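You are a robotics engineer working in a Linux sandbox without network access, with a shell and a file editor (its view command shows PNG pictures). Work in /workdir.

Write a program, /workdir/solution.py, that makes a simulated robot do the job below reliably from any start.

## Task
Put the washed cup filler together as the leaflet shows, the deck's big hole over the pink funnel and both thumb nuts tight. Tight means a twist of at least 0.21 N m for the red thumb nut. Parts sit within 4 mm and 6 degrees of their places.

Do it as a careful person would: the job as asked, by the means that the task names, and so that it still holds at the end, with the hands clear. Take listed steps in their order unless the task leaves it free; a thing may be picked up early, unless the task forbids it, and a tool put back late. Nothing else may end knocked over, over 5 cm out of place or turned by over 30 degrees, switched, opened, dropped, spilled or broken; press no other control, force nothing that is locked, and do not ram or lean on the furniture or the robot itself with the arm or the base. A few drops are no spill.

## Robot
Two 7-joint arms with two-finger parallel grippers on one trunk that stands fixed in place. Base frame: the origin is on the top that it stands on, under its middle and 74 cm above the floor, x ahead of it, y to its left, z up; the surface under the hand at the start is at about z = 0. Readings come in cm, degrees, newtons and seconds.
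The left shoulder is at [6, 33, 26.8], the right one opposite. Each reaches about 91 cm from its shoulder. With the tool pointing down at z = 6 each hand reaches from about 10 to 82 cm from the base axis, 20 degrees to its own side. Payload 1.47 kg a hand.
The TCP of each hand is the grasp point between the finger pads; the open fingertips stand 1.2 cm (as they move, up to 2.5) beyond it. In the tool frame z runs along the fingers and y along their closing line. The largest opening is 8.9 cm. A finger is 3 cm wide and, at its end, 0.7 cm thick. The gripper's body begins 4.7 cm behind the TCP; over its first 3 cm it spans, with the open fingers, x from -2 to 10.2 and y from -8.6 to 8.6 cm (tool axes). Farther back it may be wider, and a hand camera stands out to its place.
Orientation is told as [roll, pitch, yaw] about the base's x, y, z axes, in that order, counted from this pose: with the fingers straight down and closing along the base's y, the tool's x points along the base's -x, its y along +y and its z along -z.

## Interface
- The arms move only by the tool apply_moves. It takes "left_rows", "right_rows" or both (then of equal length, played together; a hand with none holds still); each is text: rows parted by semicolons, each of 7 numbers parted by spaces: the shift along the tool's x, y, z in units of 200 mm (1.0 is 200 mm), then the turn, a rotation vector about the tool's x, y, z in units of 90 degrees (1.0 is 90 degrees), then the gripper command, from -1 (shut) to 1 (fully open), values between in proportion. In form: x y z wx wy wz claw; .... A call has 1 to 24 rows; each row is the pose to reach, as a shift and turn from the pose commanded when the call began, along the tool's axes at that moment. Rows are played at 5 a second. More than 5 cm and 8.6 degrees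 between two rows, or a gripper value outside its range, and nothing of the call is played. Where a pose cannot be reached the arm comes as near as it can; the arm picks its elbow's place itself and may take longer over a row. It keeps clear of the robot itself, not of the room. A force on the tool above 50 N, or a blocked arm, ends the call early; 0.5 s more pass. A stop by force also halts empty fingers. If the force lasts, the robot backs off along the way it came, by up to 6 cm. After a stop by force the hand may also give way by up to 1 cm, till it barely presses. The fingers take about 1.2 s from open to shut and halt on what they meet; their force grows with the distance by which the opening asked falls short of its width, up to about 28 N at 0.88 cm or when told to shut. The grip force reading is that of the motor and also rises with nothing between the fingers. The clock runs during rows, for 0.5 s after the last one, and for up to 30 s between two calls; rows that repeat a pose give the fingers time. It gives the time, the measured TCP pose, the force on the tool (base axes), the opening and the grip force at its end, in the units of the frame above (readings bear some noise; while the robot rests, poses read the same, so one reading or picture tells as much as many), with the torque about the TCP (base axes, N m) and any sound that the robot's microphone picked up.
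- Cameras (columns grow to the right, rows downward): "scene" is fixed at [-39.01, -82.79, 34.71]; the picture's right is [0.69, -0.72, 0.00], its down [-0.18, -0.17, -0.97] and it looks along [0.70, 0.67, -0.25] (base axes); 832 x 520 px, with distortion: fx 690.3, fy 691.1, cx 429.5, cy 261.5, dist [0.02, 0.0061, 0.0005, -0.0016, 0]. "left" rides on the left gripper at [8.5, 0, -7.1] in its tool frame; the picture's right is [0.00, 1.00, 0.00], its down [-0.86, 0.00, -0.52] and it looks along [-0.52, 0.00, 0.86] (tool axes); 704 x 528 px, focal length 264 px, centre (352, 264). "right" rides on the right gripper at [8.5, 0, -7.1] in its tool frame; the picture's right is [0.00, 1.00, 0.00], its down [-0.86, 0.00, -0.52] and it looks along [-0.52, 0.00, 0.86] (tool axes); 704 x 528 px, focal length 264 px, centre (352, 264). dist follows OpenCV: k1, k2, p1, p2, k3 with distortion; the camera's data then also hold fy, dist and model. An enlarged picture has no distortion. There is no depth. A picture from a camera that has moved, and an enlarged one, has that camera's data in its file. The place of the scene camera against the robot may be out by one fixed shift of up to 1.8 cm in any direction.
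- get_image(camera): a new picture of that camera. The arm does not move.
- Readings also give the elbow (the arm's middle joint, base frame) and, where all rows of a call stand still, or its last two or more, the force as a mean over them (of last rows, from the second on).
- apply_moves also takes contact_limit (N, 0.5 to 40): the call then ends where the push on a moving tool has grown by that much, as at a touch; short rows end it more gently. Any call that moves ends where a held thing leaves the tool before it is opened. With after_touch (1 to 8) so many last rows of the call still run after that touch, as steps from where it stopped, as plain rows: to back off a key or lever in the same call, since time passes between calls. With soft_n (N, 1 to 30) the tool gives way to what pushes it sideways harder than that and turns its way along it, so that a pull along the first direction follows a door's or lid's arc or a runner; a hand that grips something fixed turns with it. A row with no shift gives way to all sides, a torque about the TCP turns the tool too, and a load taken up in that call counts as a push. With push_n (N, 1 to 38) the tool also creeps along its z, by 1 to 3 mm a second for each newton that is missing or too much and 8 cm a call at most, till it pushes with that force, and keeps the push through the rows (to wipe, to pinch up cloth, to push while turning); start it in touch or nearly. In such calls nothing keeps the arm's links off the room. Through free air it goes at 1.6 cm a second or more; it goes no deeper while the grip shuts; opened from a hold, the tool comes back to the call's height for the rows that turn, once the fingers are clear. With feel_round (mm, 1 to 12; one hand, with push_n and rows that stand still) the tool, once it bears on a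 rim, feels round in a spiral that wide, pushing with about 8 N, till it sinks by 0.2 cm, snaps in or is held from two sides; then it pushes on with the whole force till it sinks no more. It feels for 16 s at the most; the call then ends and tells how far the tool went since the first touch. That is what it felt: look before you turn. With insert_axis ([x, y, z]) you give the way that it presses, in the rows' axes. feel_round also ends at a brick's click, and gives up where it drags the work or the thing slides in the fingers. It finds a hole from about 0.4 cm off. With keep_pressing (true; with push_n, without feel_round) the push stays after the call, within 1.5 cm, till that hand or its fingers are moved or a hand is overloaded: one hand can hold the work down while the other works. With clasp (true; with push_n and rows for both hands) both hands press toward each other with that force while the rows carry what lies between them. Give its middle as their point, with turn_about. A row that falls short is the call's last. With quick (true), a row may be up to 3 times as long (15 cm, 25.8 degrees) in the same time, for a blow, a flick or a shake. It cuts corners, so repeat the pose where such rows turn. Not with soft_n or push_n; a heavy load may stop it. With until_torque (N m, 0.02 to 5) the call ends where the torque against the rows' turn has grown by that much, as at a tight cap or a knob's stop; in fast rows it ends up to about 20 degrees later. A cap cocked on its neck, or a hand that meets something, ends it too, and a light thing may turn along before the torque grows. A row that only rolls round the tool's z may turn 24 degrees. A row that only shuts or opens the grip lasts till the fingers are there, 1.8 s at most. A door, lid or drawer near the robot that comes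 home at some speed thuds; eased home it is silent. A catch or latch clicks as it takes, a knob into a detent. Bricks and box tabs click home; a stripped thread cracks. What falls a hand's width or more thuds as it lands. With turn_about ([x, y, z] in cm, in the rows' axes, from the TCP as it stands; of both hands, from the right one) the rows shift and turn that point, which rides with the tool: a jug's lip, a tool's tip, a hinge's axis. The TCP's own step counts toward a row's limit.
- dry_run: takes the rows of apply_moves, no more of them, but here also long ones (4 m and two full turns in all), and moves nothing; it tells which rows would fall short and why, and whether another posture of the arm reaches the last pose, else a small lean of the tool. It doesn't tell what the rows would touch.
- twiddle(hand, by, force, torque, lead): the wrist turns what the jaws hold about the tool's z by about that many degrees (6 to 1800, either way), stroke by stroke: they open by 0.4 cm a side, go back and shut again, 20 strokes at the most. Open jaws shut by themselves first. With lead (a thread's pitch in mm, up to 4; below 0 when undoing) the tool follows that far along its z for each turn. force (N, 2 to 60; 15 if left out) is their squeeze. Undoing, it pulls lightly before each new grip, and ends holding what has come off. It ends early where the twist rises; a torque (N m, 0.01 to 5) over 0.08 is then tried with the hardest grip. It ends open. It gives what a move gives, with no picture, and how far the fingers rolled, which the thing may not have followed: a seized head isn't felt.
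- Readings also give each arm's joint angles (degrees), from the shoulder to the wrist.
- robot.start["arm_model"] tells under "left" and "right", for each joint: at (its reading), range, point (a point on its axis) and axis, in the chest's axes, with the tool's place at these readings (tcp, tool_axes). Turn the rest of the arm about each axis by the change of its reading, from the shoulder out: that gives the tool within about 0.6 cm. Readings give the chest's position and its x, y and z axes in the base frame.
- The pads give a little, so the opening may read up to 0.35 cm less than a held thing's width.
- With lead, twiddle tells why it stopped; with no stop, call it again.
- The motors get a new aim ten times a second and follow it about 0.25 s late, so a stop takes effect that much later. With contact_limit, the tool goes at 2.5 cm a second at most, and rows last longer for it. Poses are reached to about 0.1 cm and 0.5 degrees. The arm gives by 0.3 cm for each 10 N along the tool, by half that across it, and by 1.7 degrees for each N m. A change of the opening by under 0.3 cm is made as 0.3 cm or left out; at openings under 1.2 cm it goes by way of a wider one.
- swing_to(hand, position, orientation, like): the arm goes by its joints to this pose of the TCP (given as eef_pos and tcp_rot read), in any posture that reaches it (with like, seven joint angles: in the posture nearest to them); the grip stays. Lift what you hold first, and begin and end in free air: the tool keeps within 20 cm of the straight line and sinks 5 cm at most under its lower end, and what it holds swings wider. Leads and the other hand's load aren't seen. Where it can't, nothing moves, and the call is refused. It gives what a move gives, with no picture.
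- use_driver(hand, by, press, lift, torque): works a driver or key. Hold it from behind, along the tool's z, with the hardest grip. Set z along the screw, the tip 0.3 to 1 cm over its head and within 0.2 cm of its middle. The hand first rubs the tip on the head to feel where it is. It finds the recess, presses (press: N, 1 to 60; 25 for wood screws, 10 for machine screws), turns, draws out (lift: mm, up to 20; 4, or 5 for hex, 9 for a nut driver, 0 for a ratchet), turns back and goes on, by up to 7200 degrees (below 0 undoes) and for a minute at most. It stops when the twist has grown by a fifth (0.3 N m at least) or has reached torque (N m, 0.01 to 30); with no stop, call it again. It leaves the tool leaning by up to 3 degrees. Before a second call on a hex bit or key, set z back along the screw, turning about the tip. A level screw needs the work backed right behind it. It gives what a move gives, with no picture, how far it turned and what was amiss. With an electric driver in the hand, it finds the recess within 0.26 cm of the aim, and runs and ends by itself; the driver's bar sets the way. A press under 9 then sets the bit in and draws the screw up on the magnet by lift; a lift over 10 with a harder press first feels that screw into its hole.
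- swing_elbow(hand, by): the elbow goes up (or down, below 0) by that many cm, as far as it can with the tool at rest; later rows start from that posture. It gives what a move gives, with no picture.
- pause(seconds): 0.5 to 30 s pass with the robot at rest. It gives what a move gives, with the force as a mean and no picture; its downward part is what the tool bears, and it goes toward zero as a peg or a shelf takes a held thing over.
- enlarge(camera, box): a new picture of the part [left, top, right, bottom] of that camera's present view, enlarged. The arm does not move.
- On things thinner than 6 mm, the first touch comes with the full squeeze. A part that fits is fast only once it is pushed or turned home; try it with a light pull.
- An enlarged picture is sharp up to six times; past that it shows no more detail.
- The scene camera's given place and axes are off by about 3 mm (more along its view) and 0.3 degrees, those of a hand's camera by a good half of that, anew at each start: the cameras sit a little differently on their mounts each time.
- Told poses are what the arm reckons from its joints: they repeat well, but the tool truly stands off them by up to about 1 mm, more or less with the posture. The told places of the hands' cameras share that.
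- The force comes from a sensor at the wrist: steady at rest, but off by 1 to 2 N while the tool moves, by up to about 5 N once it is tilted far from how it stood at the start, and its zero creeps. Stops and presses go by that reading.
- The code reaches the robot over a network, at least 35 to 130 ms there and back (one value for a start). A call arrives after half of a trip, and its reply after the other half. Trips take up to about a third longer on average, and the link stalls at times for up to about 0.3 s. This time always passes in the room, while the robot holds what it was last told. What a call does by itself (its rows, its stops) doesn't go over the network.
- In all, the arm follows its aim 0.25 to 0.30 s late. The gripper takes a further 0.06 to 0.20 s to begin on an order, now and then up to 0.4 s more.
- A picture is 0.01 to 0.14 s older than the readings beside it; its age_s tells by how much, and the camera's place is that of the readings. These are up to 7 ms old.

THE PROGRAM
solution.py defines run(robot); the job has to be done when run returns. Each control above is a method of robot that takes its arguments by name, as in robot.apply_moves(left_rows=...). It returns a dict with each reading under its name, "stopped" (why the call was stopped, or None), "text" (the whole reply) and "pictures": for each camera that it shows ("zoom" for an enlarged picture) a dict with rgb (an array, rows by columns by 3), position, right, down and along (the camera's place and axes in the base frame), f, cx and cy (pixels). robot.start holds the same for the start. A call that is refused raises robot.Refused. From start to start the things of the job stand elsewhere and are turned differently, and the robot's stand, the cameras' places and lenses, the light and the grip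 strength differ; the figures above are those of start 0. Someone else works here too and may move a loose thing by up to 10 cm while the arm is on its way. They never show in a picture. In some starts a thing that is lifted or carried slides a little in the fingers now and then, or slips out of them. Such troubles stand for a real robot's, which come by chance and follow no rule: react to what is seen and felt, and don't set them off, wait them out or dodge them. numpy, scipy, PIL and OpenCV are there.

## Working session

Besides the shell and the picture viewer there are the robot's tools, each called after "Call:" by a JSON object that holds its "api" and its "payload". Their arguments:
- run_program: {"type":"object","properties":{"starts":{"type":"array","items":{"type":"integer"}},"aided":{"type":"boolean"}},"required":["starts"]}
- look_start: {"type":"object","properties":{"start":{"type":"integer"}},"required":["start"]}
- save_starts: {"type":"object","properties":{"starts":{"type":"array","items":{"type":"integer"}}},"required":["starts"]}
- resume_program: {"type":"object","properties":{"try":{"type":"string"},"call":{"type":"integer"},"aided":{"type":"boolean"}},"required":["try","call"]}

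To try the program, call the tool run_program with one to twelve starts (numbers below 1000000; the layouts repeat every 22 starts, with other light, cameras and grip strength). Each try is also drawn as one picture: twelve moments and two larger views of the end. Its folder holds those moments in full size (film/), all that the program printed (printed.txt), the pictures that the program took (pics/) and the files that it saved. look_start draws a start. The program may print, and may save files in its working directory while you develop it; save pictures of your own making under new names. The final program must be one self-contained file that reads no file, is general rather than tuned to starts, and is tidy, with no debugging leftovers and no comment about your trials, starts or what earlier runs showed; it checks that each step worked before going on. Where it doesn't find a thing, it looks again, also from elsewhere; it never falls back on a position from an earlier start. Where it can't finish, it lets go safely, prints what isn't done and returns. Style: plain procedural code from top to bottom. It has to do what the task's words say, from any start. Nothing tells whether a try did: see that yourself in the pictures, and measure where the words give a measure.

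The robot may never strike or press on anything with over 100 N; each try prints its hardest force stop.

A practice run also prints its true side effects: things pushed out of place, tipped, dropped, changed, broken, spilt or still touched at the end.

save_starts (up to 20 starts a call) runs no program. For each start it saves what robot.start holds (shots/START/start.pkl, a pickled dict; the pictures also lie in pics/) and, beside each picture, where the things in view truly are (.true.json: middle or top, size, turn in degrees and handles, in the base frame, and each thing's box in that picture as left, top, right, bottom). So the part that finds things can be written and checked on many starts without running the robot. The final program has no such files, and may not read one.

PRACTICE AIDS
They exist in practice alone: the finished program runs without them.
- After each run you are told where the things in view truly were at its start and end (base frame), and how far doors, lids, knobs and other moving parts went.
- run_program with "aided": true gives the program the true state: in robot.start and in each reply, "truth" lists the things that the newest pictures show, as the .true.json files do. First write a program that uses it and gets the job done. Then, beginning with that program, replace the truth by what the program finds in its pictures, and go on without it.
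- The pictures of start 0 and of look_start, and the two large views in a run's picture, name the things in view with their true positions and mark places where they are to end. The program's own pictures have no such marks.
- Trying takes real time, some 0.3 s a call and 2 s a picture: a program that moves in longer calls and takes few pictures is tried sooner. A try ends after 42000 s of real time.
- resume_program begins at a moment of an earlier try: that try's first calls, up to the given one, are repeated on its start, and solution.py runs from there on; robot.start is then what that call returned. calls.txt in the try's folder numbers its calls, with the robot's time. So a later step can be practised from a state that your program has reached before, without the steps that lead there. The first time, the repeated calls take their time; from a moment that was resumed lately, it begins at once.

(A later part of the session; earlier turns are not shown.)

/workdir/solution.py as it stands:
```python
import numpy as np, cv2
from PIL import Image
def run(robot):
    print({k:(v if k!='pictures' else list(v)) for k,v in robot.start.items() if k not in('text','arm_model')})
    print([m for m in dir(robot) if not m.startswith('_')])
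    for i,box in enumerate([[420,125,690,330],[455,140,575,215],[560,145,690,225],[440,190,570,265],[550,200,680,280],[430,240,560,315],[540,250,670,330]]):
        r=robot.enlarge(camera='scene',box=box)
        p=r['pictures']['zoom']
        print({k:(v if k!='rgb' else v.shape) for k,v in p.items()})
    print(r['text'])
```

View /workdir/runs/002_start0/pics/001_zoom.png

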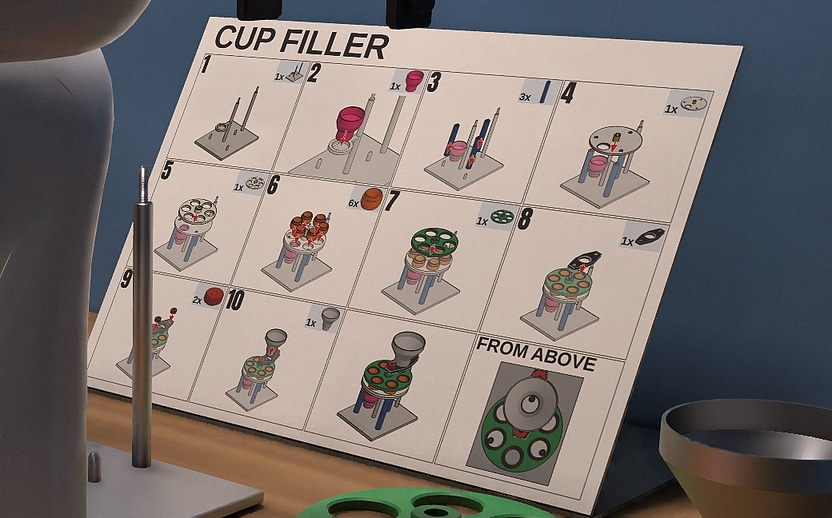

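View /workdir/runs/002_start0/pics/002_zoom.png

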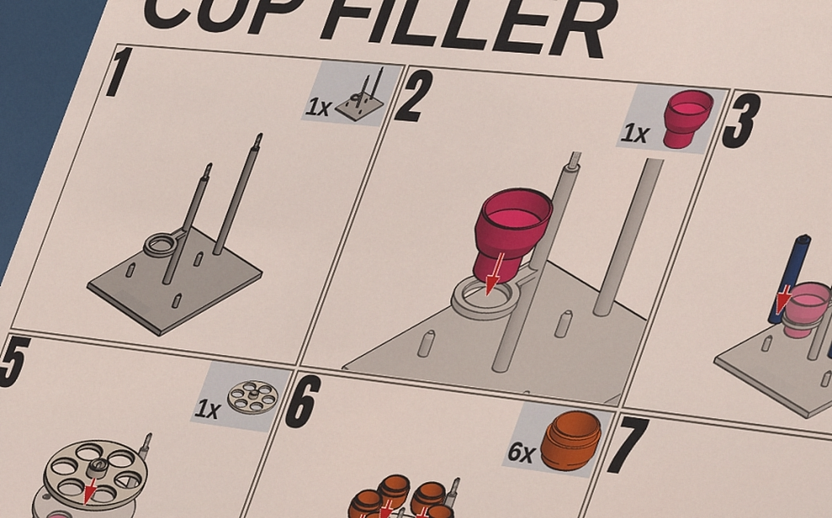

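```bash
cd /workdir; mkdir -p tmp; cat > tmp/mont.py <<'EOF'
import sys, cv2, numpy as np
def mont(files,out,cols,scale=1.0):
    ims=[cv2.imread(f) for f in files]
    h=max(i.shape[0] for i in ims); w=max(i.shape[1] for i in ims)
    rows=(len(ims)+cols-1)//cols
    M=np.zeros((rows*h,cols*w,3),np.uint8)
    for k,i in enumerate(ims):
        M[(k//cols)*h:(k//cols)*h+i.shape[0],(k%cols)*w:(k%cols)*w+i.shape[1]]=i
    if scale!=1: M=cv2.resize(M,None,fx=scale,fy=scale,interpolation=cv2.INTER_AREA)
    cv2.imwrite(out,M)
if __name__=='__main__':
    mont(sys.argv[4:],sys.argv[1],int(sys.argv[2]),float(sys.argv[3]))
EOF
python3 tmp/mont.py tmp/m1.png 3 0.75 shots/{0,1,2,3,4,5,6,7,8,9,10,11}/pics/000_scene.png
python3 - <<'EOF'
import json,pickle,glob
for s in range(12):
    d=pickle.load(open(f'shots/{s}/start.pkl','rb'))
    th={}
    print('---',s,d['left_eef_pos'],d['right_eef_pos'],d['left_tcp_rot'],d['right_tcp_rot'],d['chest position'], d['pictures']['scene']['position'])
    t=json.load(open(f'shots/{s}/pics/000_scene.true.json'))
    for x in t['things']: print('  ',x['name'],x['centre'],x['size'],x['yaw'],x['tilt'])
EOF
```

```text
--- 0 [38.94, 4.03, 32.96] [37.77, -26.76, 29.88] [0.0, 0.0, 0.0] [0.0, -0.1, 0.0] [0.0, -0.01, 26.79] [-39.01 -82.79  34.71]
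   filler frame [29.4, -13.0, 9.9] [17.0, 20.8, 19.7] -90.0 0
   filler funnel [49.1, 25.9, 2.6] [5.4, 5.1, 5.2] -72.0 0
   filler leg [18.1, 25.9, 7.2] [1.8, 1.8, 12.0] -107.0 0
   filler leg [22.3, 24.6, 7.2] [1.8, 1.8, 12.0] -107.0 0
   filler leg [26.5, 23.3, 7.2] [1.8, 1.8, 12.0] -107.0 0
   filler deck [24.3, 8.5, 1.3] [15.8, 15.8, 2.6] -50.0 0
   cup wheel [43.0, 9.0, 1.1] [15.8, 15.8, 2.1] -78.0 0
   portion tube [17.3, -31.9, 1.4] [4.3, 4.1, 2.9] -117.0 0
   portion tube [20.1, -41.8, 1.4] [4.3, 4.1, 2.9] -96.0 0
   portion tube [24.5, -27.5, 1.4] [4.3, 4.1, 2.9] -82.0 0
   portion tube [25.7, -35.3, 1.4] [4.3, 4.1, 2.9] -95.0 0
   portion tube [27.7, -41.8, 1.4] [4.3, 4.1, 2.9] -90.0 0
   cover wheel [41.0, -32.6, 1.0] [15.8, 15.8, 2.0] -65.0 0
   hopper bridge [24.1, -51.3, 0.5] [5.6, 13.2, 1.0] -72.0 0
   filler hopper [44.1, -49.6, 4.9] [10.6, 10.1, 9.8] -94.0 0
   red thumb nut [38.3, 21.7, 0.8] [2.9, 2.8, 1.5] 92.0 0
--- 1 [48.29, 8.89, 25.72] [38.53, -25.67, 33.96] [0.0, 0.0, 0.1] [-0.1, -0.1, 0.1] [-0.02, -0.01, 26.79] [-10.77   3.38 104.29]
   filler frame [34.4, -13.0, 9.9] [17.0, 20.8, 19.7] -90.0 0
   filler funnel [49.1, 25.0, 2.6] [5.4, 5.1, 5.2] -60.0 0
   filler leg [20.7, 26.2, 7.2] [1.8, 1.8, 12.0] -94.0 0
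   filler leg [25.1, 25.9, 7.2] [1.8, 1.8, 12.0] -94.0 0
   filler leg [29.5, 25.6, 7.2] [1.8, 1.8, 12.0] -94.0 0
   filler deck [19.1, 8.2, 1.3] [15.8, 15.8, 2.6] -26.0 0
   cup wheel [48.0, 9.1, 1.1] [15.8, 15.8, 2.1] -81.0 0
   portion tube [23.6, -26.9, 1.4] [4.3, 4.1, 2.9] -94.0 0
   portion tube [12.6, -21.3, 1.4] [4.3, 4.1, 2.9] -90.0 0
   portion tube [20.3, -41.5, 1.4] [4.3, 4.1, 2.9] -100.0 0
   portion tube [30.8, -25.5, 1.4] [4.3, 4.1, 2.9] -91.0 0
   portion tube [26.6, -37.2, 1.4] [4.3, 4.1, 2.9] -100.0 0
   portion tube [32.7, -41.8, 1.4] [4.3, 4.1, 2.9] -90.0 0
   cover wheel [46.0, -32.6, 1.0] [15.8, 15.8, 2.0] -65.0 0
   hopper bridge [29.7, -49.2, 0.5] [5.6, 13.2, 1.0] -91.0 0
   filler hopper [43.8, -49.1, 4.9] [10.6, 10.1, 9.8] -90.0 0
--- 2 [38.83, 5.12, 31.08] [25.86, -67.78, 31.86] [-0.2, -0.1, 0.0] [0.1, -0.1, 0.0] [0.01, 0.01, 26.79] [ -6.31  -3.49 110.13]
   filler frame [29.4, -13.0, 9.9] [17.0, 20.8, 19.7] -90.0 0
   filler funnel [47.6, 24.3, 2.6] [5.4, 5.1, 5.2] -80.0 0
   filler leg [14.0, 23.9, 7.2] [1.8, 1.8, 12.0] -99.0 0
   filler leg [18.3, 23.2, 7.2] [1.8, 1.8, 12.0] -99.0 0
   filler leg [22.7, 22.6, 7.2] [1.8, 1.8, 12.0] -99.0 0
   filler deck [24.3, 8.5, 1.3] [15.8, 15.8, 2.6] -50.0 0
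   cup wheel [43.0, 9.0, 1.1] [15.8, 15.8, 2.1] -78.0 0
   portion tube [13.0, -14.3, 1.4] [4.3, 4.1, 2.9] -117.0 0
   portion tube [14.6, -25.4, 1.4] [4.3, 4.1, 2.9] -107.0 0
   portion tube [18.7, -41.8, 1.4] [4.3, 4.1, 2.9] -58.0 0
   portion tube [22.5, -28.1, 1.4] [4.3, 4.1, 2.9] -103.0 0
   portion tube [26.8, -35.8, 1.4] [4.3, 4.1, 2.9] -87.0 0
   portion tube [26.0, -42.0, 1.4] [4.3, 4.1, 2.9] -84.0 0
   cover wheel [41.0, -32.6, 1.0] [15.8, 15.8, 2.0] -65.0 0
   hopper bridge [21.5, -51.5, 0.5] [5.6, 13.2, 1.0] -78.0 0
   filler hopper [44.3, -49.8, 4.9] [10.6, 10.1, 9.8] -101.0 0
--- 3 [51.45, 2.42, 31.99] [9.14, -72.92, 31.16] [0.1, 0.1, -0.1] [0.0, 0.0, 0.0] [0.0, -0.0, 26.8] [  5.55 -41.58 112.4 ]
   filler frame [34.4, -18.0, 9.9] [17.0, 20.8, 19.7] -90.0 0
   filler funnel [53.3, 19.7, 2.6] [5.4, 5.1, 5.2] -107.0 0
   filler leg [20.0, 19.4, 7.2] [1.8, 1.8, 12.0] -92.0 0
   filler leg [24.4, 19.3, 7.2] [1.8, 1.8, 12.0] -92.0 0
   filler leg [28.8, 19.1, 7.2] [1.8, 1.8, 12.0] -92.0 0
   filler deck [20.4, 3.5, 1.3] [15.8, 15.8, 2.6] -49.0 0
   cup wheel [43.3, 2.4, 1.1] [15.8, 15.8, 2.1] -76.0 0
   portion tube [19.8, -26.8, 1.4] [4.3, 4.1, 2.9] -91.0 0
   portion tube [18.3, -39.0, 1.4] [4.3, 4.1, 2.9] -128.0 0
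   portion tube [23.3, -46.0, 1.4] [4.3, 4.1, 2.9] -105.0 0
   portion tube [28.2, -31.0, 1.4] [4.3, 4.1, 2.9] -103.0 0
   portion tube [26.0, -37.8, 1.4] [4.3, 4.1, 2.9] -93.0 0
   portion tube [32.0, -49.1, 1.4] [4.3, 4.1, 2.9] -92.0 0
   cover wheel [46.0, -37.6, 1.0] [15.8, 15.8, 2.0] -65.0 0
   hopper bridge [19.0, -55.1, 0.5] [5.6, 13.2, 1.0] -97.0 0
   filler hopper [47.9, -55.2, 4.9] [10.6, 10.1, 9.8] -81.0 0
--- 4 [46.0, 5.17, 25.9] [46.29, -43.81, 31.06] [0.0, 0.0, -0.1] [0.0, 0.0, 0.0] [0.01, 0.0, 26.8] [  4.81  -0.98 109.88]
   filler frame [30.6, -12.7, 9.9] [17.0, 20.8, 19.7] -90.0 0
   filler funnel [46.1, 26.3, 2.6] [5.4, 5.1, 5.2] -102.0 0
   filler leg [22.2, 27.3, 7.2] [1.8, 1.8, 12.0] -107.0 0
   filler leg [26.4, 26.1, 7.2] [1.8, 1.8, 12.0] -107.0 0
   filler leg [30.6, 24.8, 7.2] [1.8, 1.8, 12.0] -107.0 0
   filler deck [24.3, 8.5, 1.3] [15.8, 15.8, 2.6] -50.0 0
   cup wheel [43.0, 9.0, 1.1] [15.8, 15.8, 2.1] -78.0 0
   portion tube [15.5, -25.0, 1.4] [4.3, 4.1, 2.9] -105.0 0
   portion tube [17.0, -32.1, 1.4] [4.3, 4.1, 2.9] -69.0 0
   portion tube [23.5, -28.1, 1.4] [4.3, 4.1, 2.9] -91.0 0
   portion tube [26.7, -34.1, 1.4] [4.3, 4.1, 2.9] -93.0 0
   portion tube [24.2, -41.4, 1.4] [4.3, 4.1, 2.9] -114.0 0
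   cover wheel [41.0, -32.6, 1.0] [15.8, 15.8, 2.0] -65.0 0
   hopper bridge [19.2, -50.6, 0.5] [5.6, 13.2, 1.0] -75.0 0
   filler hopper [39.8, -50.4, 4.9] [10.6, 10.1, 9.8] -91.0 0
   red thumb nut [38.1, 20.9, 0.8] [2.9, 2.8, 1.5] 87.0 0
--- 5 [38.79, 5.52, 28.25] [35.32, -29.93, 34.42] [0.0, 0.0, 0.1] [0.1, 0.0, 0.0] [0.0, -0.02, 26.8] [ -7.86   6.39 103.94]
   filler frame [29.4, -13.0, 9.9] [17.0, 20.8, 19.7] -90.0 0
   filler funnel [46.2, 27.7, 2.6] [5.4, 5.1, 5.2] -84.0 0
   filler leg [15.9, 22.8, 7.2] [1.8, 1.8, 12.0] -85.0 0
   filler leg [20.3, 23.2, 7.2] [1.8, 1.8, 12.0] -85.0 0
   filler leg [24.7, 23.5, 7.2] [1.8, 1.8, 12.0] -85.0 0
   filler deck [24.3, 8.5, 1.3] [15.8, 15.8, 2.6] -50.0 0
   cup wheel [42.7, 8.5, 1.1] [15.8, 15.8, 2.1] -81.0 0
   portion tube [12.7, -17.4, 1.4] [4.3, 4.1, 2.9] -98.0 0
   portion tube [20.4, -29.9, 1.4] [4.3, 4.1, 2.9] -106.0 0
   portion tube [20.6, -40.2, 1.4] [4.3, 4.1, 2.9] -62.0 0
   portion tube [27.7, -27.0, 1.4] [4.3, 4.1, 2.9] -90.0 0
   portion tube [27.3, -35.6, 1.4] [4.3, 4.1, 2.9] -89.0 0
   portion tube [27.2, -41.8, 1.4] [4.3, 4.1, 2.9] -86.0 0
   cover wheel [41.0, -32.6, 1.0] [15.8, 15.8, 2.0] -65.0 0
   hopper bridge [17.5, -50.8, 0.5] [5.6, 13.2, 1.0] -71.0 0
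   filler hopper [40.1, -49.7, 4.9] [10.6, 10.1, 9.8] -97.0 0
--- 6 [38.94, -4.06, 32.07] [6.82, -73.1, 30.12] [0.0, 0.0, 0.0] [-0.1, 0.0, 0.0] [-0.02, -0.0, 26.79] [ -9.2  -56.91 140.5 ]
   filler frame [29.4, -33.0, 9.9] [17.0, 20.8, 19.7] -90.0 0
   filler funnel [48.8, 4.6, 2.6] [5.4, 5.1, 5.2] -70.0 0
   filler leg [13.5, 7.1, 7.2] [1.8, 1.8, 12.0] -110.0 0
   filler leg [17.6, 5.6, 7.2] [1.8, 1.8, 12.0] -110.0 0
   filler leg [21.8, 4.1, 7.2] [1.8, 1.8, 12.0] -110.0 0
   filler deck [21.9, -11.6, 1.3] [15.8, 15.8, 2.6] -46.0 0
   cup wheel [43.0, -11.0, 1.1] [15.8, 15.8, 2.1] -78.0 0
   portion tube [12.2, -44.0, 1.4] [4.3, 4.1, 2.9] -68.0 0
   portion tube [20.6, -49.8, 1.4] [4.3, 4.1, 2.9] -72.0 0
   portion tube [14.2, -62.5, 1.4] [4.3, 4.1, 2.9] -98.0 0
   portion tube [27.2, -48.0, 1.4] [4.3, 4.1, 2.9] -87.0 0
   portion tube [27.7, -54.4, 1.4] [4.3, 4.1, 2.9] -90.0 0
   portion tube [26.7, -64.6, 1.4] [4.3, 4.1, 2.9] -93.0 0
   cover wheel [41.0, -52.6, 1.0] [15.8, 15.8, 2.0] -65.0 0
   hopper bridge [26.3, -71.6, 0.5] [5.6, 13.2, 1.0] -94.0 0
   filler hopper [42.4, -69.6, 4.9] [10.6, 10.1, 9.8] -98.0 0
--- 7 [46.18, -3.29, 25.49] [6.87, -73.04, 30.39] [-0.1, 0.0, 0.1] [0.0, 0.0, 0.0] [0.0, 0.01, 26.81] [  3.46 -57.32 112.16]
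   filler frame [29.4, -33.0, 9.9] [17.0, 20.8, 19.7] -90.0 0
   filler funnel [43.7, 3.6, 2.6] [5.4, 5.1, 5.2] -119.0 0
   filler leg [14.7, 5.6, 7.2] [1.8, 1.8, 12.0] -88.0 0
   filler leg [19.1, 5.7, 7.2] [1.8, 1.8, 12.0] -88.0 0
   filler leg [23.4, 5.8, 7.2] [1.8, 1.8, 12.0] -88.0 0
   filler deck [24.3, -11.5, 1.3] [15.8, 15.8, 2.6] -50.0 0
   cup wheel [43.0, -11.0, 1.1] [15.8, 15.8, 2.1] -78.0 0
   portion tube [20.0, -46.3, 1.4] [4.3, 4.1, 2.9] -71.0 0
   portion tube [14.5, -56.0, 1.4] [4.3, 4.1, 2.9] -83.0 0
   portion tube [6.8, -59.8, 1.4] [4.3, 4.1, 2.9] -67.0 0
   portion tube [27.0, -48.1, 1.4] [4.3, 4.1, 2.9] -94.0 0
   portion tube [27.2, -55.3, 1.4] [4.3, 4.1, 2.9] -84.0 0
   portion tube [22.3, -62.8, 1.4] [4.3, 4.1, 2.9] -111.0 0
   cover wheel [41.0, -52.6, 1.0] [15.8, 15.8, 2.0] -65.0 0
   hopper bridge [18.8, -70.7, 0.5] [5.6, 13.2, 1.0] -90.0 0
   filler hopper [49.4, -69.4, 4.9] [10.6, 10.1, 9.8] -84.0 0
--- 8 [38.99, -3.67, 29.28] [33.6, -31.84, 34.76] [0.0, 0.0, 0.0] [0.0, 0.0, 0.0] [0.01, 0.02, 26.81] [   5.48 -104.8    48.12]
   filler frame [34.4, -18.0, 9.9] [17.0, 20.8, 19.7] -90.0 0
   filler funnel [59.7, 8.6, 2.6] [5.4, 5.1, 5.2] -79.0 0
   filler leg [26.4, 23.7, 7.2] [1.8, 1.8, 12.0] -116.0 0
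   filler leg [30.4, 21.8, 7.2] [1.8, 1.8, 12.0] -116.0 0
   filler leg [34.3, 19.8, 7.2] [1.8, 1.8, 12.0] -116.0 0
   filler deck [17.1, 1.1, 1.3] [15.8, 15.8, 2.6] -82.0 0
   cup wheel [43.3, 2.8, 1.1] [15.8, 15.8, 2.1] -82.0 0
   portion tube [16.5, -27.2, 1.4] [4.3, 4.1, 2.9] -109.0 0
   portion tube [17.0, -33.8, 1.4] [4.3, 4.1, 2.9] -88.0 0
   portion tube [14.3, -46.5, 1.4] [4.3, 4.1, 2.9] -99.0 0
   portion tube [32.1, -31.0, 1.4] [4.3, 4.1, 2.9] -76.0 0
   portion tube [28.7, -38.7, 1.4] [4.3, 4.1, 2.9] -71.0 0
   portion tube [31.0, -46.0, 1.4] [4.3, 4.1, 2.9] -96.0 0
   cover wheel [46.0, -37.6, 1.0] [15.8, 15.8, 2.0] -65.0 0
   hopper bridge [29.4, -55.9, 0.5] [5.6, 13.2, 1.0] -99.0 0
   filler hopper [49.0, -54.9, 4.9] [10.6, 10.1, 9.8] -87.0 0
--- 9 [39.03, 3.27, 32.6] [45.83, -34.66, 29.43] [0.0, 0.0, 0.0] [0.1, -0.1, 0.1] [0.02, -0.0, 26.8] [-12.94  -0.43 107.71]
   filler frame [29.4, -13.0, 9.9] [17.0, 20.8, 19.7] -90.0 0
   filler funnel [47.4, 23.7, 2.6] [5.4, 5.1, 5.2] -70.0 0
   filler leg [19.7, 24.9, 7.2] [1.8, 1.8, 12.0] -83.0 0
   filler leg [24.0, 25.5, 7.2] [1.8, 1.8, 12.0] -83.0 0
   filler leg [28.4, 26.0, 7.2] [1.8, 1.8, 12.0] -83.0 0
   filler deck [20.7, 8.6, 1.3] [15.8, 15.8, 2.6] -28.0 0
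   cup wheel [43.0, 9.0, 1.1] [15.8, 15.8, 2.1] -78.0 0
   portion tube [11.2, -22.5, 1.4] [4.3, 4.1, 2.9] -105.0 0
   portion tube [19.1, -30.6, 1.4] [4.3, 4.1, 2.9] -104.0 0
   portion tube [26.6, -27.8, 1.4] [4.3, 4.1, 2.9] -100.0 0
   portion tube [25.4, -34.7, 1.4] [4.3, 4.1, 2.9] -90.0 0
   portion tube [27.3, -42.6, 1.4] [4.3, 4.1, 2.9] -89.0 0
   cover wheel [41.0, -32.6, 1.0] [15.8, 15.8, 2.0] -65.0 0
   hopper bridge [22.7, -52.5, 0.5] [5.6, 13.2, 1.0] -89.0 0
   filler hopper [45.3, -50.2, 4.9] [10.6, 10.1, 9.8] -82.0 0
   red thumb nut [39.1, 21.5, 0.8] [2.9, 2.8, 1.5] 95.0 0
--- 10 [52.66, 2.84, 31.98] [46.43, -43.97, 29.95] [0.0, 0.0, 0.1] [0.0, 0.0, 0.0] [0.02, 0.0, 26.78] [ -6.18   1.88 105.91]
   filler frame [34.4, -13.0, 9.9] [17.0, 20.8, 19.7] -90.0 0
   filler funnel [60.6, 18.3, 2.6] [5.4, 5.1, 5.2] -73.0 0
   filler leg [21.2, 24.5, 7.2] [1.8, 1.8, 12.0] -97.0 0
   filler leg [25.6, 24.0, 7.2] [1.8, 1.8, 12.0] -97.0 0
   filler leg [29.9, 23.5, 7.2] [1.8, 1.8, 12.0] -97.0 0
   filler deck [18.6, 8.1, 1.3] [15.8, 15.8, 2.6] -36.0 0
   cup wheel [47.0, 9.0, 1.1] [15.8, 15.8, 2.1] -83.0 0
   portion tube [20.2, -27.7, 1.4] [4.3, 4.1, 2.9] -114.0 0
   portion tube [17.5, -34.5, 1.4] [4.3, 4.1, 2.9] -80.0 0
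   portion tube [28.9, -26.0, 1.4] [4.3, 4.1, 2.9] -85.0 0
   portion tube [30.1, -34.3, 1.4] [4.3, 4.1, 2.9] -95.0 0
   portion tube [29.4, -41.2, 1.4] [4.3, 4.1, 2.9] -81.0 0
   cover wheel [46.0, -32.6, 1.0] [15.8, 15.8, 2.0] -65.0 0
   hopper bridge [26.2, -50.5, 0.5] [5.6, 13.2, 1.0] -71.0 0
   filler hopper [46.2, -50.3, 4.9] [10.6, 10.1, 9.8] -97.0 0
   red thumb nut [33.6, 16.1, 0.8] [2.9, 2.8, 1.5] 102.0 0
--- 11 [39.04, 3.1, 29.14] [46.23, -33.35, 28.07] [0.0, 0.0, 0.1] [0.0, 0.0, -0.1] [0.01, 0.0, 26.81] [ -1.51 -98.97  54.07]
   filler frame [30.8, -12.9, 9.9] [17.0, 20.8, 19.7] -90.0 0
   filler funnel [46.6, 22.9, 2.6] [5.4, 5.1, 5.2] -91.0 0
   filler leg [19.8, 25.9, 7.2] [1.8, 1.8, 12.0] -89.0 0
   filler leg [24.2, 26.0, 7.2] [1.8, 1.8, 12.0] -89.0 0
   filler deck [24.3, 8.5, 1.3] [15.8, 15.8, 2.6] -50.0 0
   cup wheel [43.0, 9.0, 1.1] [15.8, 15.8, 2.1] -78.0 0
   portion tube [15.6, -19.6, 1.4] [4.3, 4.1, 2.9] -98.0 0
   portion tube [18.2, -31.5, 1.4] [4.3, 4.1, 2.9] -86.0 0
   portion tube [13.2, -44.1, 1.4] [4.3, 4.1, 2.9] -119.0 0
   portion tube [25.6, -28.3, 1.4] [4.3, 4.1, 2.9] -99.0 0
   portion tube [27.4, -34.6, 1.4] [4.3, 4.1, 2.9] -88.0 0
   portion tube [23.7, -41.9, 1.4] [4.3, 4.1, 2.9] -88.0 0
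   cover wheel [41.0, -32.6, 1.0] [15.8, 15.8, 2.0] -65.0 0
   hopper bridge [30.5, -51.0, 0.5] [5.6, 13.2, 1.0] -100.0 0
   filler hopper [47.1, -49.8, 4.9] [10.6, 10.1, 9.8] -81.0 0
   red thumb nut [31.5, 24.6, 0.8] [2.9, 2.8, 1.5] 99.0 0
```

View /workdir/tmp/m1.png

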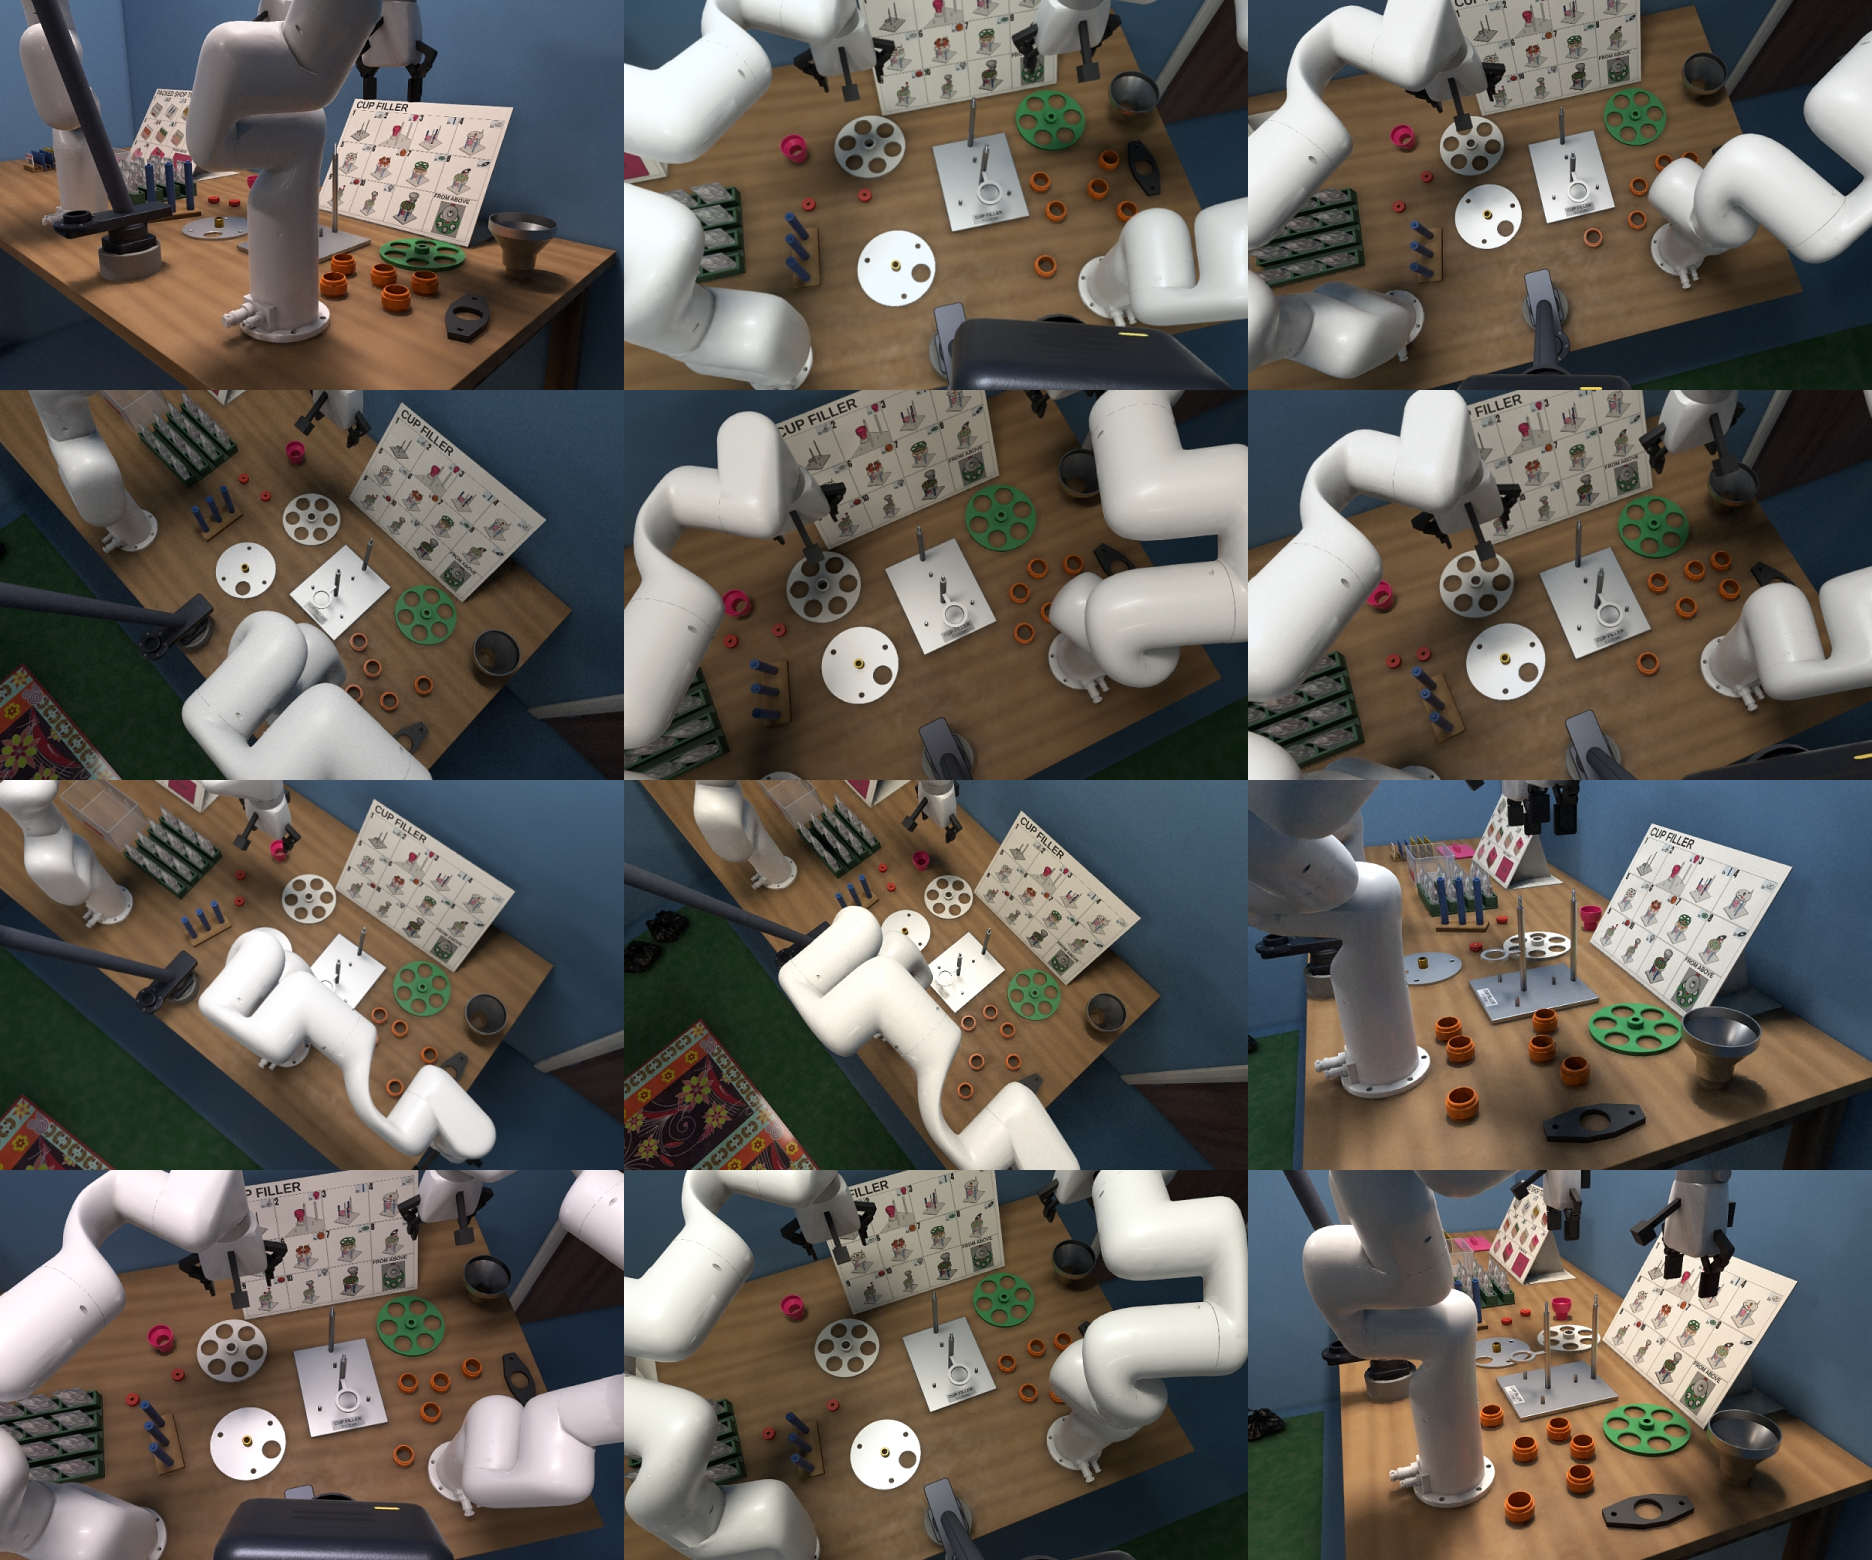

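```bash
cd /workdir; cat > lib0.py <<'EOF'
import numpy as np, cv2, math
from scipy.spatial.transform import Rotation as Rot
R0=np.diag([-1.,1.,-1.])
S={}
def rot(roll=0,pitch=0,yaw=0):
    return Rot.from_euler('xyz',[roll,pitch,yaw],degrees=True).as_matrix()@R0
def init(robot):
    S['robot']=robot; S['r']=robot.start; S['grip']={'left':1.0,'right':1.0}
def pose(h):
    r=S['r']; return np.array(r[h+'_eef_pos'],float), rot(*r[h+'_tcp_rot'])
def call(name,**kw):
    r=getattr(S['robot'],name)(**kw)
    if 'left_eef_pos' in r: S['r']=r
    return r
def move(h,p=None,R=None,g=None,step=4.0,astep=7.0,hold=0,**kw):
    p0,Rc=pose(h)
    p=p0 if p is None else np.array(p,float); R=Rc if R is None else R
    if g is not None: S['grip'][h]=g
    while True:
        p0,Rc=pose(h)
        d=Rc.T@(p-p0); w=Rot.from_matrix(Rc.T@R).as_rotvec(degrees=True)
        n=max(1,int(math.ceil(max(np.linalg.norm(d)/step,np.linalg.norm(w)/astep))))
        m=min(n,24-hold)
        rows=[list(d*k/n/20)+list(w*k/n/90)+[S['grip'][h]] for k in range(1,m+1)]
        rows+= [rows[-1]]*hold
        r=call('apply_moves',**{h+'_rows':';'.join(' '.join('%.5f'%v for v in x) for x in rows)},**kw)
        if m==n or r['stopped']: return r
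def project(pic,P):
    d=np.array(P,float)-pic['position']
    z=d@pic['along']
    return np.stack([pic['cx']+pic['f']*(d@pic['right'])/z,pic['cy']+pic['f']*(d@pic['down'])/z],-1)
def cam(h):
    p,R=pose(h)
    return dict(position=p+R@np.array([8.5,0,-7.1]),right=R@np.array([0,1.,0]),down=R@np.array([-.856,0,-.5175]),along=R@np.array([-.5175,0,.856]),f=264.,cx=352.,cy=264.)
def zoom(h,P,rad):
    c=cam(h); u=project(c,P); z=(np.array(P)-c['position'])@c['along']
    s=max(rad*264/z,44)
    box=[int(u[0]-s*4/3),int(u[1]-s),int(u[0]+s*4/3),int(u[1]+s)]
    box=[max(0,box[0]),max(0,box[1]),min(704,box[2]),min(528,box[3])]
    return call('enlarge',camera=h,box=box)['pictures']['zoom']
def aim(h,P,dist,R):
    # put camera axis on P at dist
    al=R@np.array([-.5175,0,.856]); c=np.array(P)-al*dist
    return c-R@np.array([8.5,0,-7.1])
EOF
cat > tmp/main.py <<'EOF'
def run(robot):
    init(robot)
    r=move('left',[38,20,35])
    print(r['text']); print(r.keys(), r['pictures'].keys())
    R=rot(0,-25,0)
    r=move('right',[42,-16,33],R)
    print(r['text'])
    r=robot.get_image(camera='right')
    print(r['text'], r.keys())
    for i in range(4):
      for j in range(3):
        r=robot.enlarge(camera='right',box=[120+i*110,110+j*90,120+i*110+146,110+j*90+110])
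    print(r['text'],r.keys())
EOF
cat lib0.py tmp/main.py > solution.py
```

```text
(no output)
```

Call:
{"api": "run_program", "payload": {"starts": [0]}}

```text
start 0: the program ran to its end; ended at 5 s after 15 calls; force stops 0; side effects: none; picture: runs/003_start0/film.png
truly, at the start (base frame, cm): filler frame middle [29.4, -13.0, 9.9], turned -90.0 degrees; filler funnel middle [49.1, 25.9, 2.6], turned -72.0 degrees; filler leg middle [18.1, 25.9, 7.2], turned -107.0 degrees; filler leg middle [22.3, 24.6, 7.2], turned -107.0 degrees; filler leg middle [26.5, 23.3, 7.2], turned -107.0 degrees; filler deck middle [24.3, 8.5, 1.3], turned -50.0 degrees; cup wheel middle [43.0, 9.0, 1.1], turned -78.0 degrees; portion tube middle [17.3, -31.9, 1.4], turned -117.0 degrees; portion tube middle [20.1, -41.8, 1.4], turned -96.0 degrees; portion tube middle [24.5, -27.5, 1.4], turned -82.0 degrees; portion tube middle [25.7, -35.3, 1.4], turned -95.0 degrees; portion tube middle [27.7, -41.8, 1.4], turned -90.0 degrees; cover wheel middle [41.0, -32.6, 1.0], turned -65.0 degrees; hopper bridge middle [24.1, -51.3, 0.5], turned -72.0 degrees; filler hopper middle [44.1, -49.6, 4.9], turned -94.0 degrees; red thumb nut middle [38.3, 21.7, 0.8], turned 92.0 degrees
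truly, at the end (base frame, cm): filler frame middle [29.4, -13.0, 9.9], turned -90.0 degrees; filler funnel middle [49.1, 25.9, 2.6], turned -72.0 degrees; filler leg middle [18.1, 25.9, 7.2], turned -107.0 degrees; filler leg middle [22.3, 24.6, 7.2], turned -107.0 degrees; filler leg middle [26.5, 23.3, 7.2], turned -107.0 degrees; filler deck middle [24.3, 8.5, 1.3], turned -50.0 degrees; cup wheel middle [43.0, 9.0, 1.1], turned -78.0 degrees; portion tube middle [17.3, -31.9, 1.4], turned -117.0 degrees; portion tube middle [20.1, -41.8, 1.4], turned -96.0 degrees; portion tube middle [24.5, -27.5, 1.4], turned -82.0 degrees; portion tube middle [25.7, -35.3, 1.4], turned -95.0 degrees; portion tube middle [27.7, -41.8, 1.4], turned -90.0 degrees; cover wheel middle [41.0, -32.6, 1.0], turned -65.0 degrees; hopper bridge middle [24.1, -51.3, 0.5], turned -72.0 degrees; filler hopper middle [44.1, -49.6, 4.9], turned -94.0 degrees; red thumb nut middle [38.3, 21.7, 0.8], turned 92.0 degrees
time: 1.8
left_eef_pos: [37.95, 20.02, 35.02]
left_tcp_rot: [-0.1, 0.0, 0.1]
left_force: [0.2, -0.2, -0.1]
left_wrist_torque: [0.02, 0.03, -0.01]
left_grip_width: 8.88
left_grip_force: 0.1
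left_joint angles: [26.4, -25.8, -3.3, 121.6, -1.4, 84.1, -156.4]
left_elbow: [-1.01, 36.8, 55.5]
right_eef_pos: [37.77, -26.75, 29.88]
right_tcp_rot: [0.0, -0.1, 0.0]
right_force: [-0.1, 0.0, 0.1]
right_wrist_torque: [0.0, -0.01, 0.0]
right_grip_width: 8.88
right_grip_force: 0.1
right_joint angles: [71.6, -46.3, -42.4, 131.6, -29.3, 86.6, -138.8]
right_elbow: [3.51, -51.69, 49.79]
left joints allow a turn about the tool's z of: [20.0, -360.0]
chest position: [0.0, -0.01, 26.79]
chest axes: [[1.0, 0.0001, 0.0], [-0.0001, 1.0, 0.0], [0.0, 0.0, 1.0]]
dict_keys(['stopped', 'text', 'time', 'left_eef_pos', 'left_tcp_rot', 'left_force', 'left_wrist_torque', 'left_grip_width', 'left_grip_force', 'left_joint angles', 'left_elbow', 'right_eef_pos', 'right_tcp_rot', 'right_force', 'right_wrist_torque', 'right_grip_width', 'right_grip_force', 'right_joint angles', 'right_elbow', "left joints allow a turn about the tool's z of", 'chest position', 'chest axes', 'pictures']) dict_keys([])
time: 3.4
left_eef_pos: [37.95, 20.03, 35.01]
left_tcp_rot: [0.0, 0.0, 0.1]
left_force: [0.1, 0.0, -0.1]
left_wrist_torque: [0.0, 0.01, 0.0]
left_grip_width: 8.88
left_grip_force: 0.0
left_joint angles: [26.4, -25.7, -3.3, 121.6, -1.4, 84.1, -156.4]
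left_elbow: [-1.01, 36.8, 55.5]
right_eef_pos: [41.92, -15.99, 33.02]
right_tcp_rot: [0.0, -25.0, 0.3]
right_force: [-0.5, 0.1, 0.1]
right_wrist_torque: [-0.01, -0.05, -0.01]
right_grip_width: 8.88
right_grip_force: 0.1
right_joint angles: [72.4, -39.4, -30.5, 135.7, -40.3, 65.4, -122.5]
right_elbow: [4.01, -48.2, 52.3]
right joints allow a turn about the tool's z of: [360.0, -70.0]
chest position: [0.0, -0.01, 26.79]
chest axes: [[1.0, 0.0, 0.0], [0.0, 1.0, 0.0], [0.0, 0.0, 1.0]]
taken dict_keys(['stopped', 'text', 'taken', 'pictures'])
4.80 times; it has an f, cx and cy of its own dict_keys(['stopped', 'text', '4.80 times; it has an f, cx and cy of its own', 'pictures'])
```

```bash
cd /workdir; ls runs/003_start0/pics/*.png; cd runs/003_start0/pics; python3 ../../../tmp/mont.py ../../../tmp/m1.png 4 0.6 $(ls *.png | grep -v ^000)
```

```text
runs/003_start0/pics/000_left.png
runs/003_start0/pics/000_right.png
runs/003_start0/pics/000_scene.png
runs/003_start0/pics/003_right.png
runs/003_start0/pics/004_zoom.png
runs/003_start0/pics/005_zoom.png
runs/003_start0/pics/006_zoom.png
runs/003_start0/pics/007_zoom.png
runs/003_start0/pics/008_zoom.png
runs/003_start0/pics/009_zoom.png
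runs/003_start0/pics/010_zoom.png
runs/003_start0/pics/011_zoom.png
runs/003_start0/pics/012_zoom.png
runs/003_start0/pics/013_zoom.png
runs/003_start0/pics/014_zoom.png
runs/003_start0/pics/015_zoom.png
```

View /workdir/tmp/m1.png

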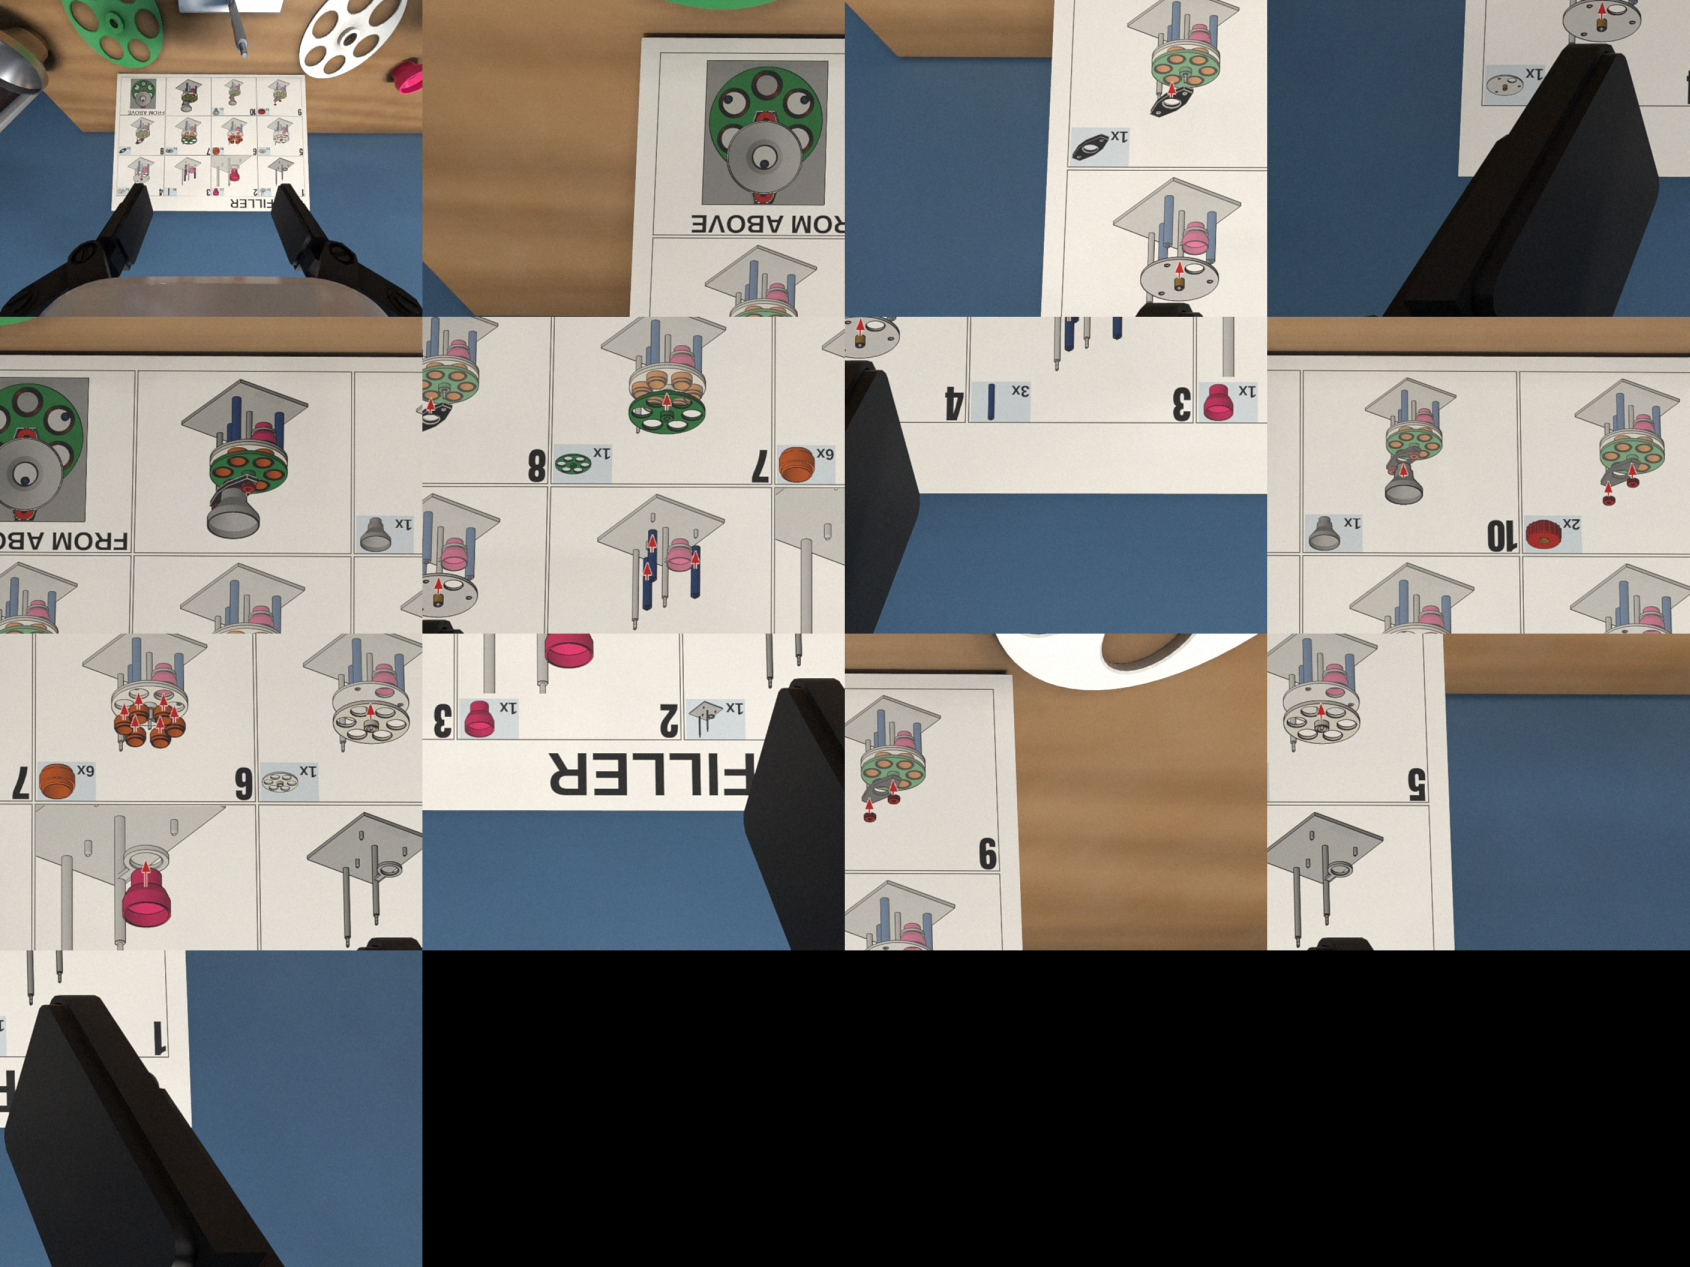

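```bash
cd /workdir; cat > tmp/main.py <<'EOF'
def run(robot):
    init(robot)
    r=move('left',[38,25,35])
    R=rot(0,-25,0)
    r=move('right',[42,-16,33],R)
    pic=robot.get_image(camera='right')['pictures']['right']
    # panels
    for (u,v) in [(470,290),(392,290),(312,290),(232,290),(468,225),(392,225),(312,225),(234,225),(466,160),(390,160),(312,160),(237,160)]:
        robot.enlarge(camera='right',box=[u-58,v-44,u+58,v+44])
EOF
cat lib0.py tmp/main.py > solution.py; python3 - <<'EOF'
import re
s=open('/workdir/solution.py').read()
s=s.replace("r=move('right',[42,-16,33],R)","r=move('right',[42,-16,33],R); r=move('right',[51,-14,27],R)")
s=s[:s.index("    # panels")]+'''
    for (y,x,z) in [(-4,56,27),(-24,56,27),(-4,50,22),(-24,50,22)]:
        move('right',[x-2,y,z+2],R)
        pic=robot.get_image(camera='right')['pictures']['right']
        robot.enlarge(camera='right',box=[200,110,500,335])
'''
open('/workdir/solution.py','w').write(s)
EOF
python3 - <<'EOF'
import json,numpy as np
# locate the leaflet corners from two views
def ray(js,u,v):
    c=json.load(open(js)); d=np.array(c['along'])+np.array(c['right'])*(u-c['cx'])/c['f']+np.array(c['down'])*(v-c['cy'])/c['f']
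    return np.array(c['position']),d/np.linalg.norm(d)
def tri(rs):
    A=sum(np.eye(3)-np.outer(d,d) for o,d in rs); b=sum((np.eye(3)-np.outer(d,d))@o for o,d in rs); return np.linalg.solve(A,b)
a='/workdir/runs/003_start0/pics/003_right.json'; b='/workdir/runs/003_start0/pics/000_left.json'
print(tri([ray(a,516,352),ray(b,360,470)]),tri([ray(a,508,123),ray(b,358,247)]),tri([ray(a,197,123),ray(b,108,246)]))
EOF
```

```text
[65.38302697  5.01445927 26.48551412] [50.46418727  5.03823867  0.29119443] [ 50.31763296 -36.73667899   0.68043228]
```

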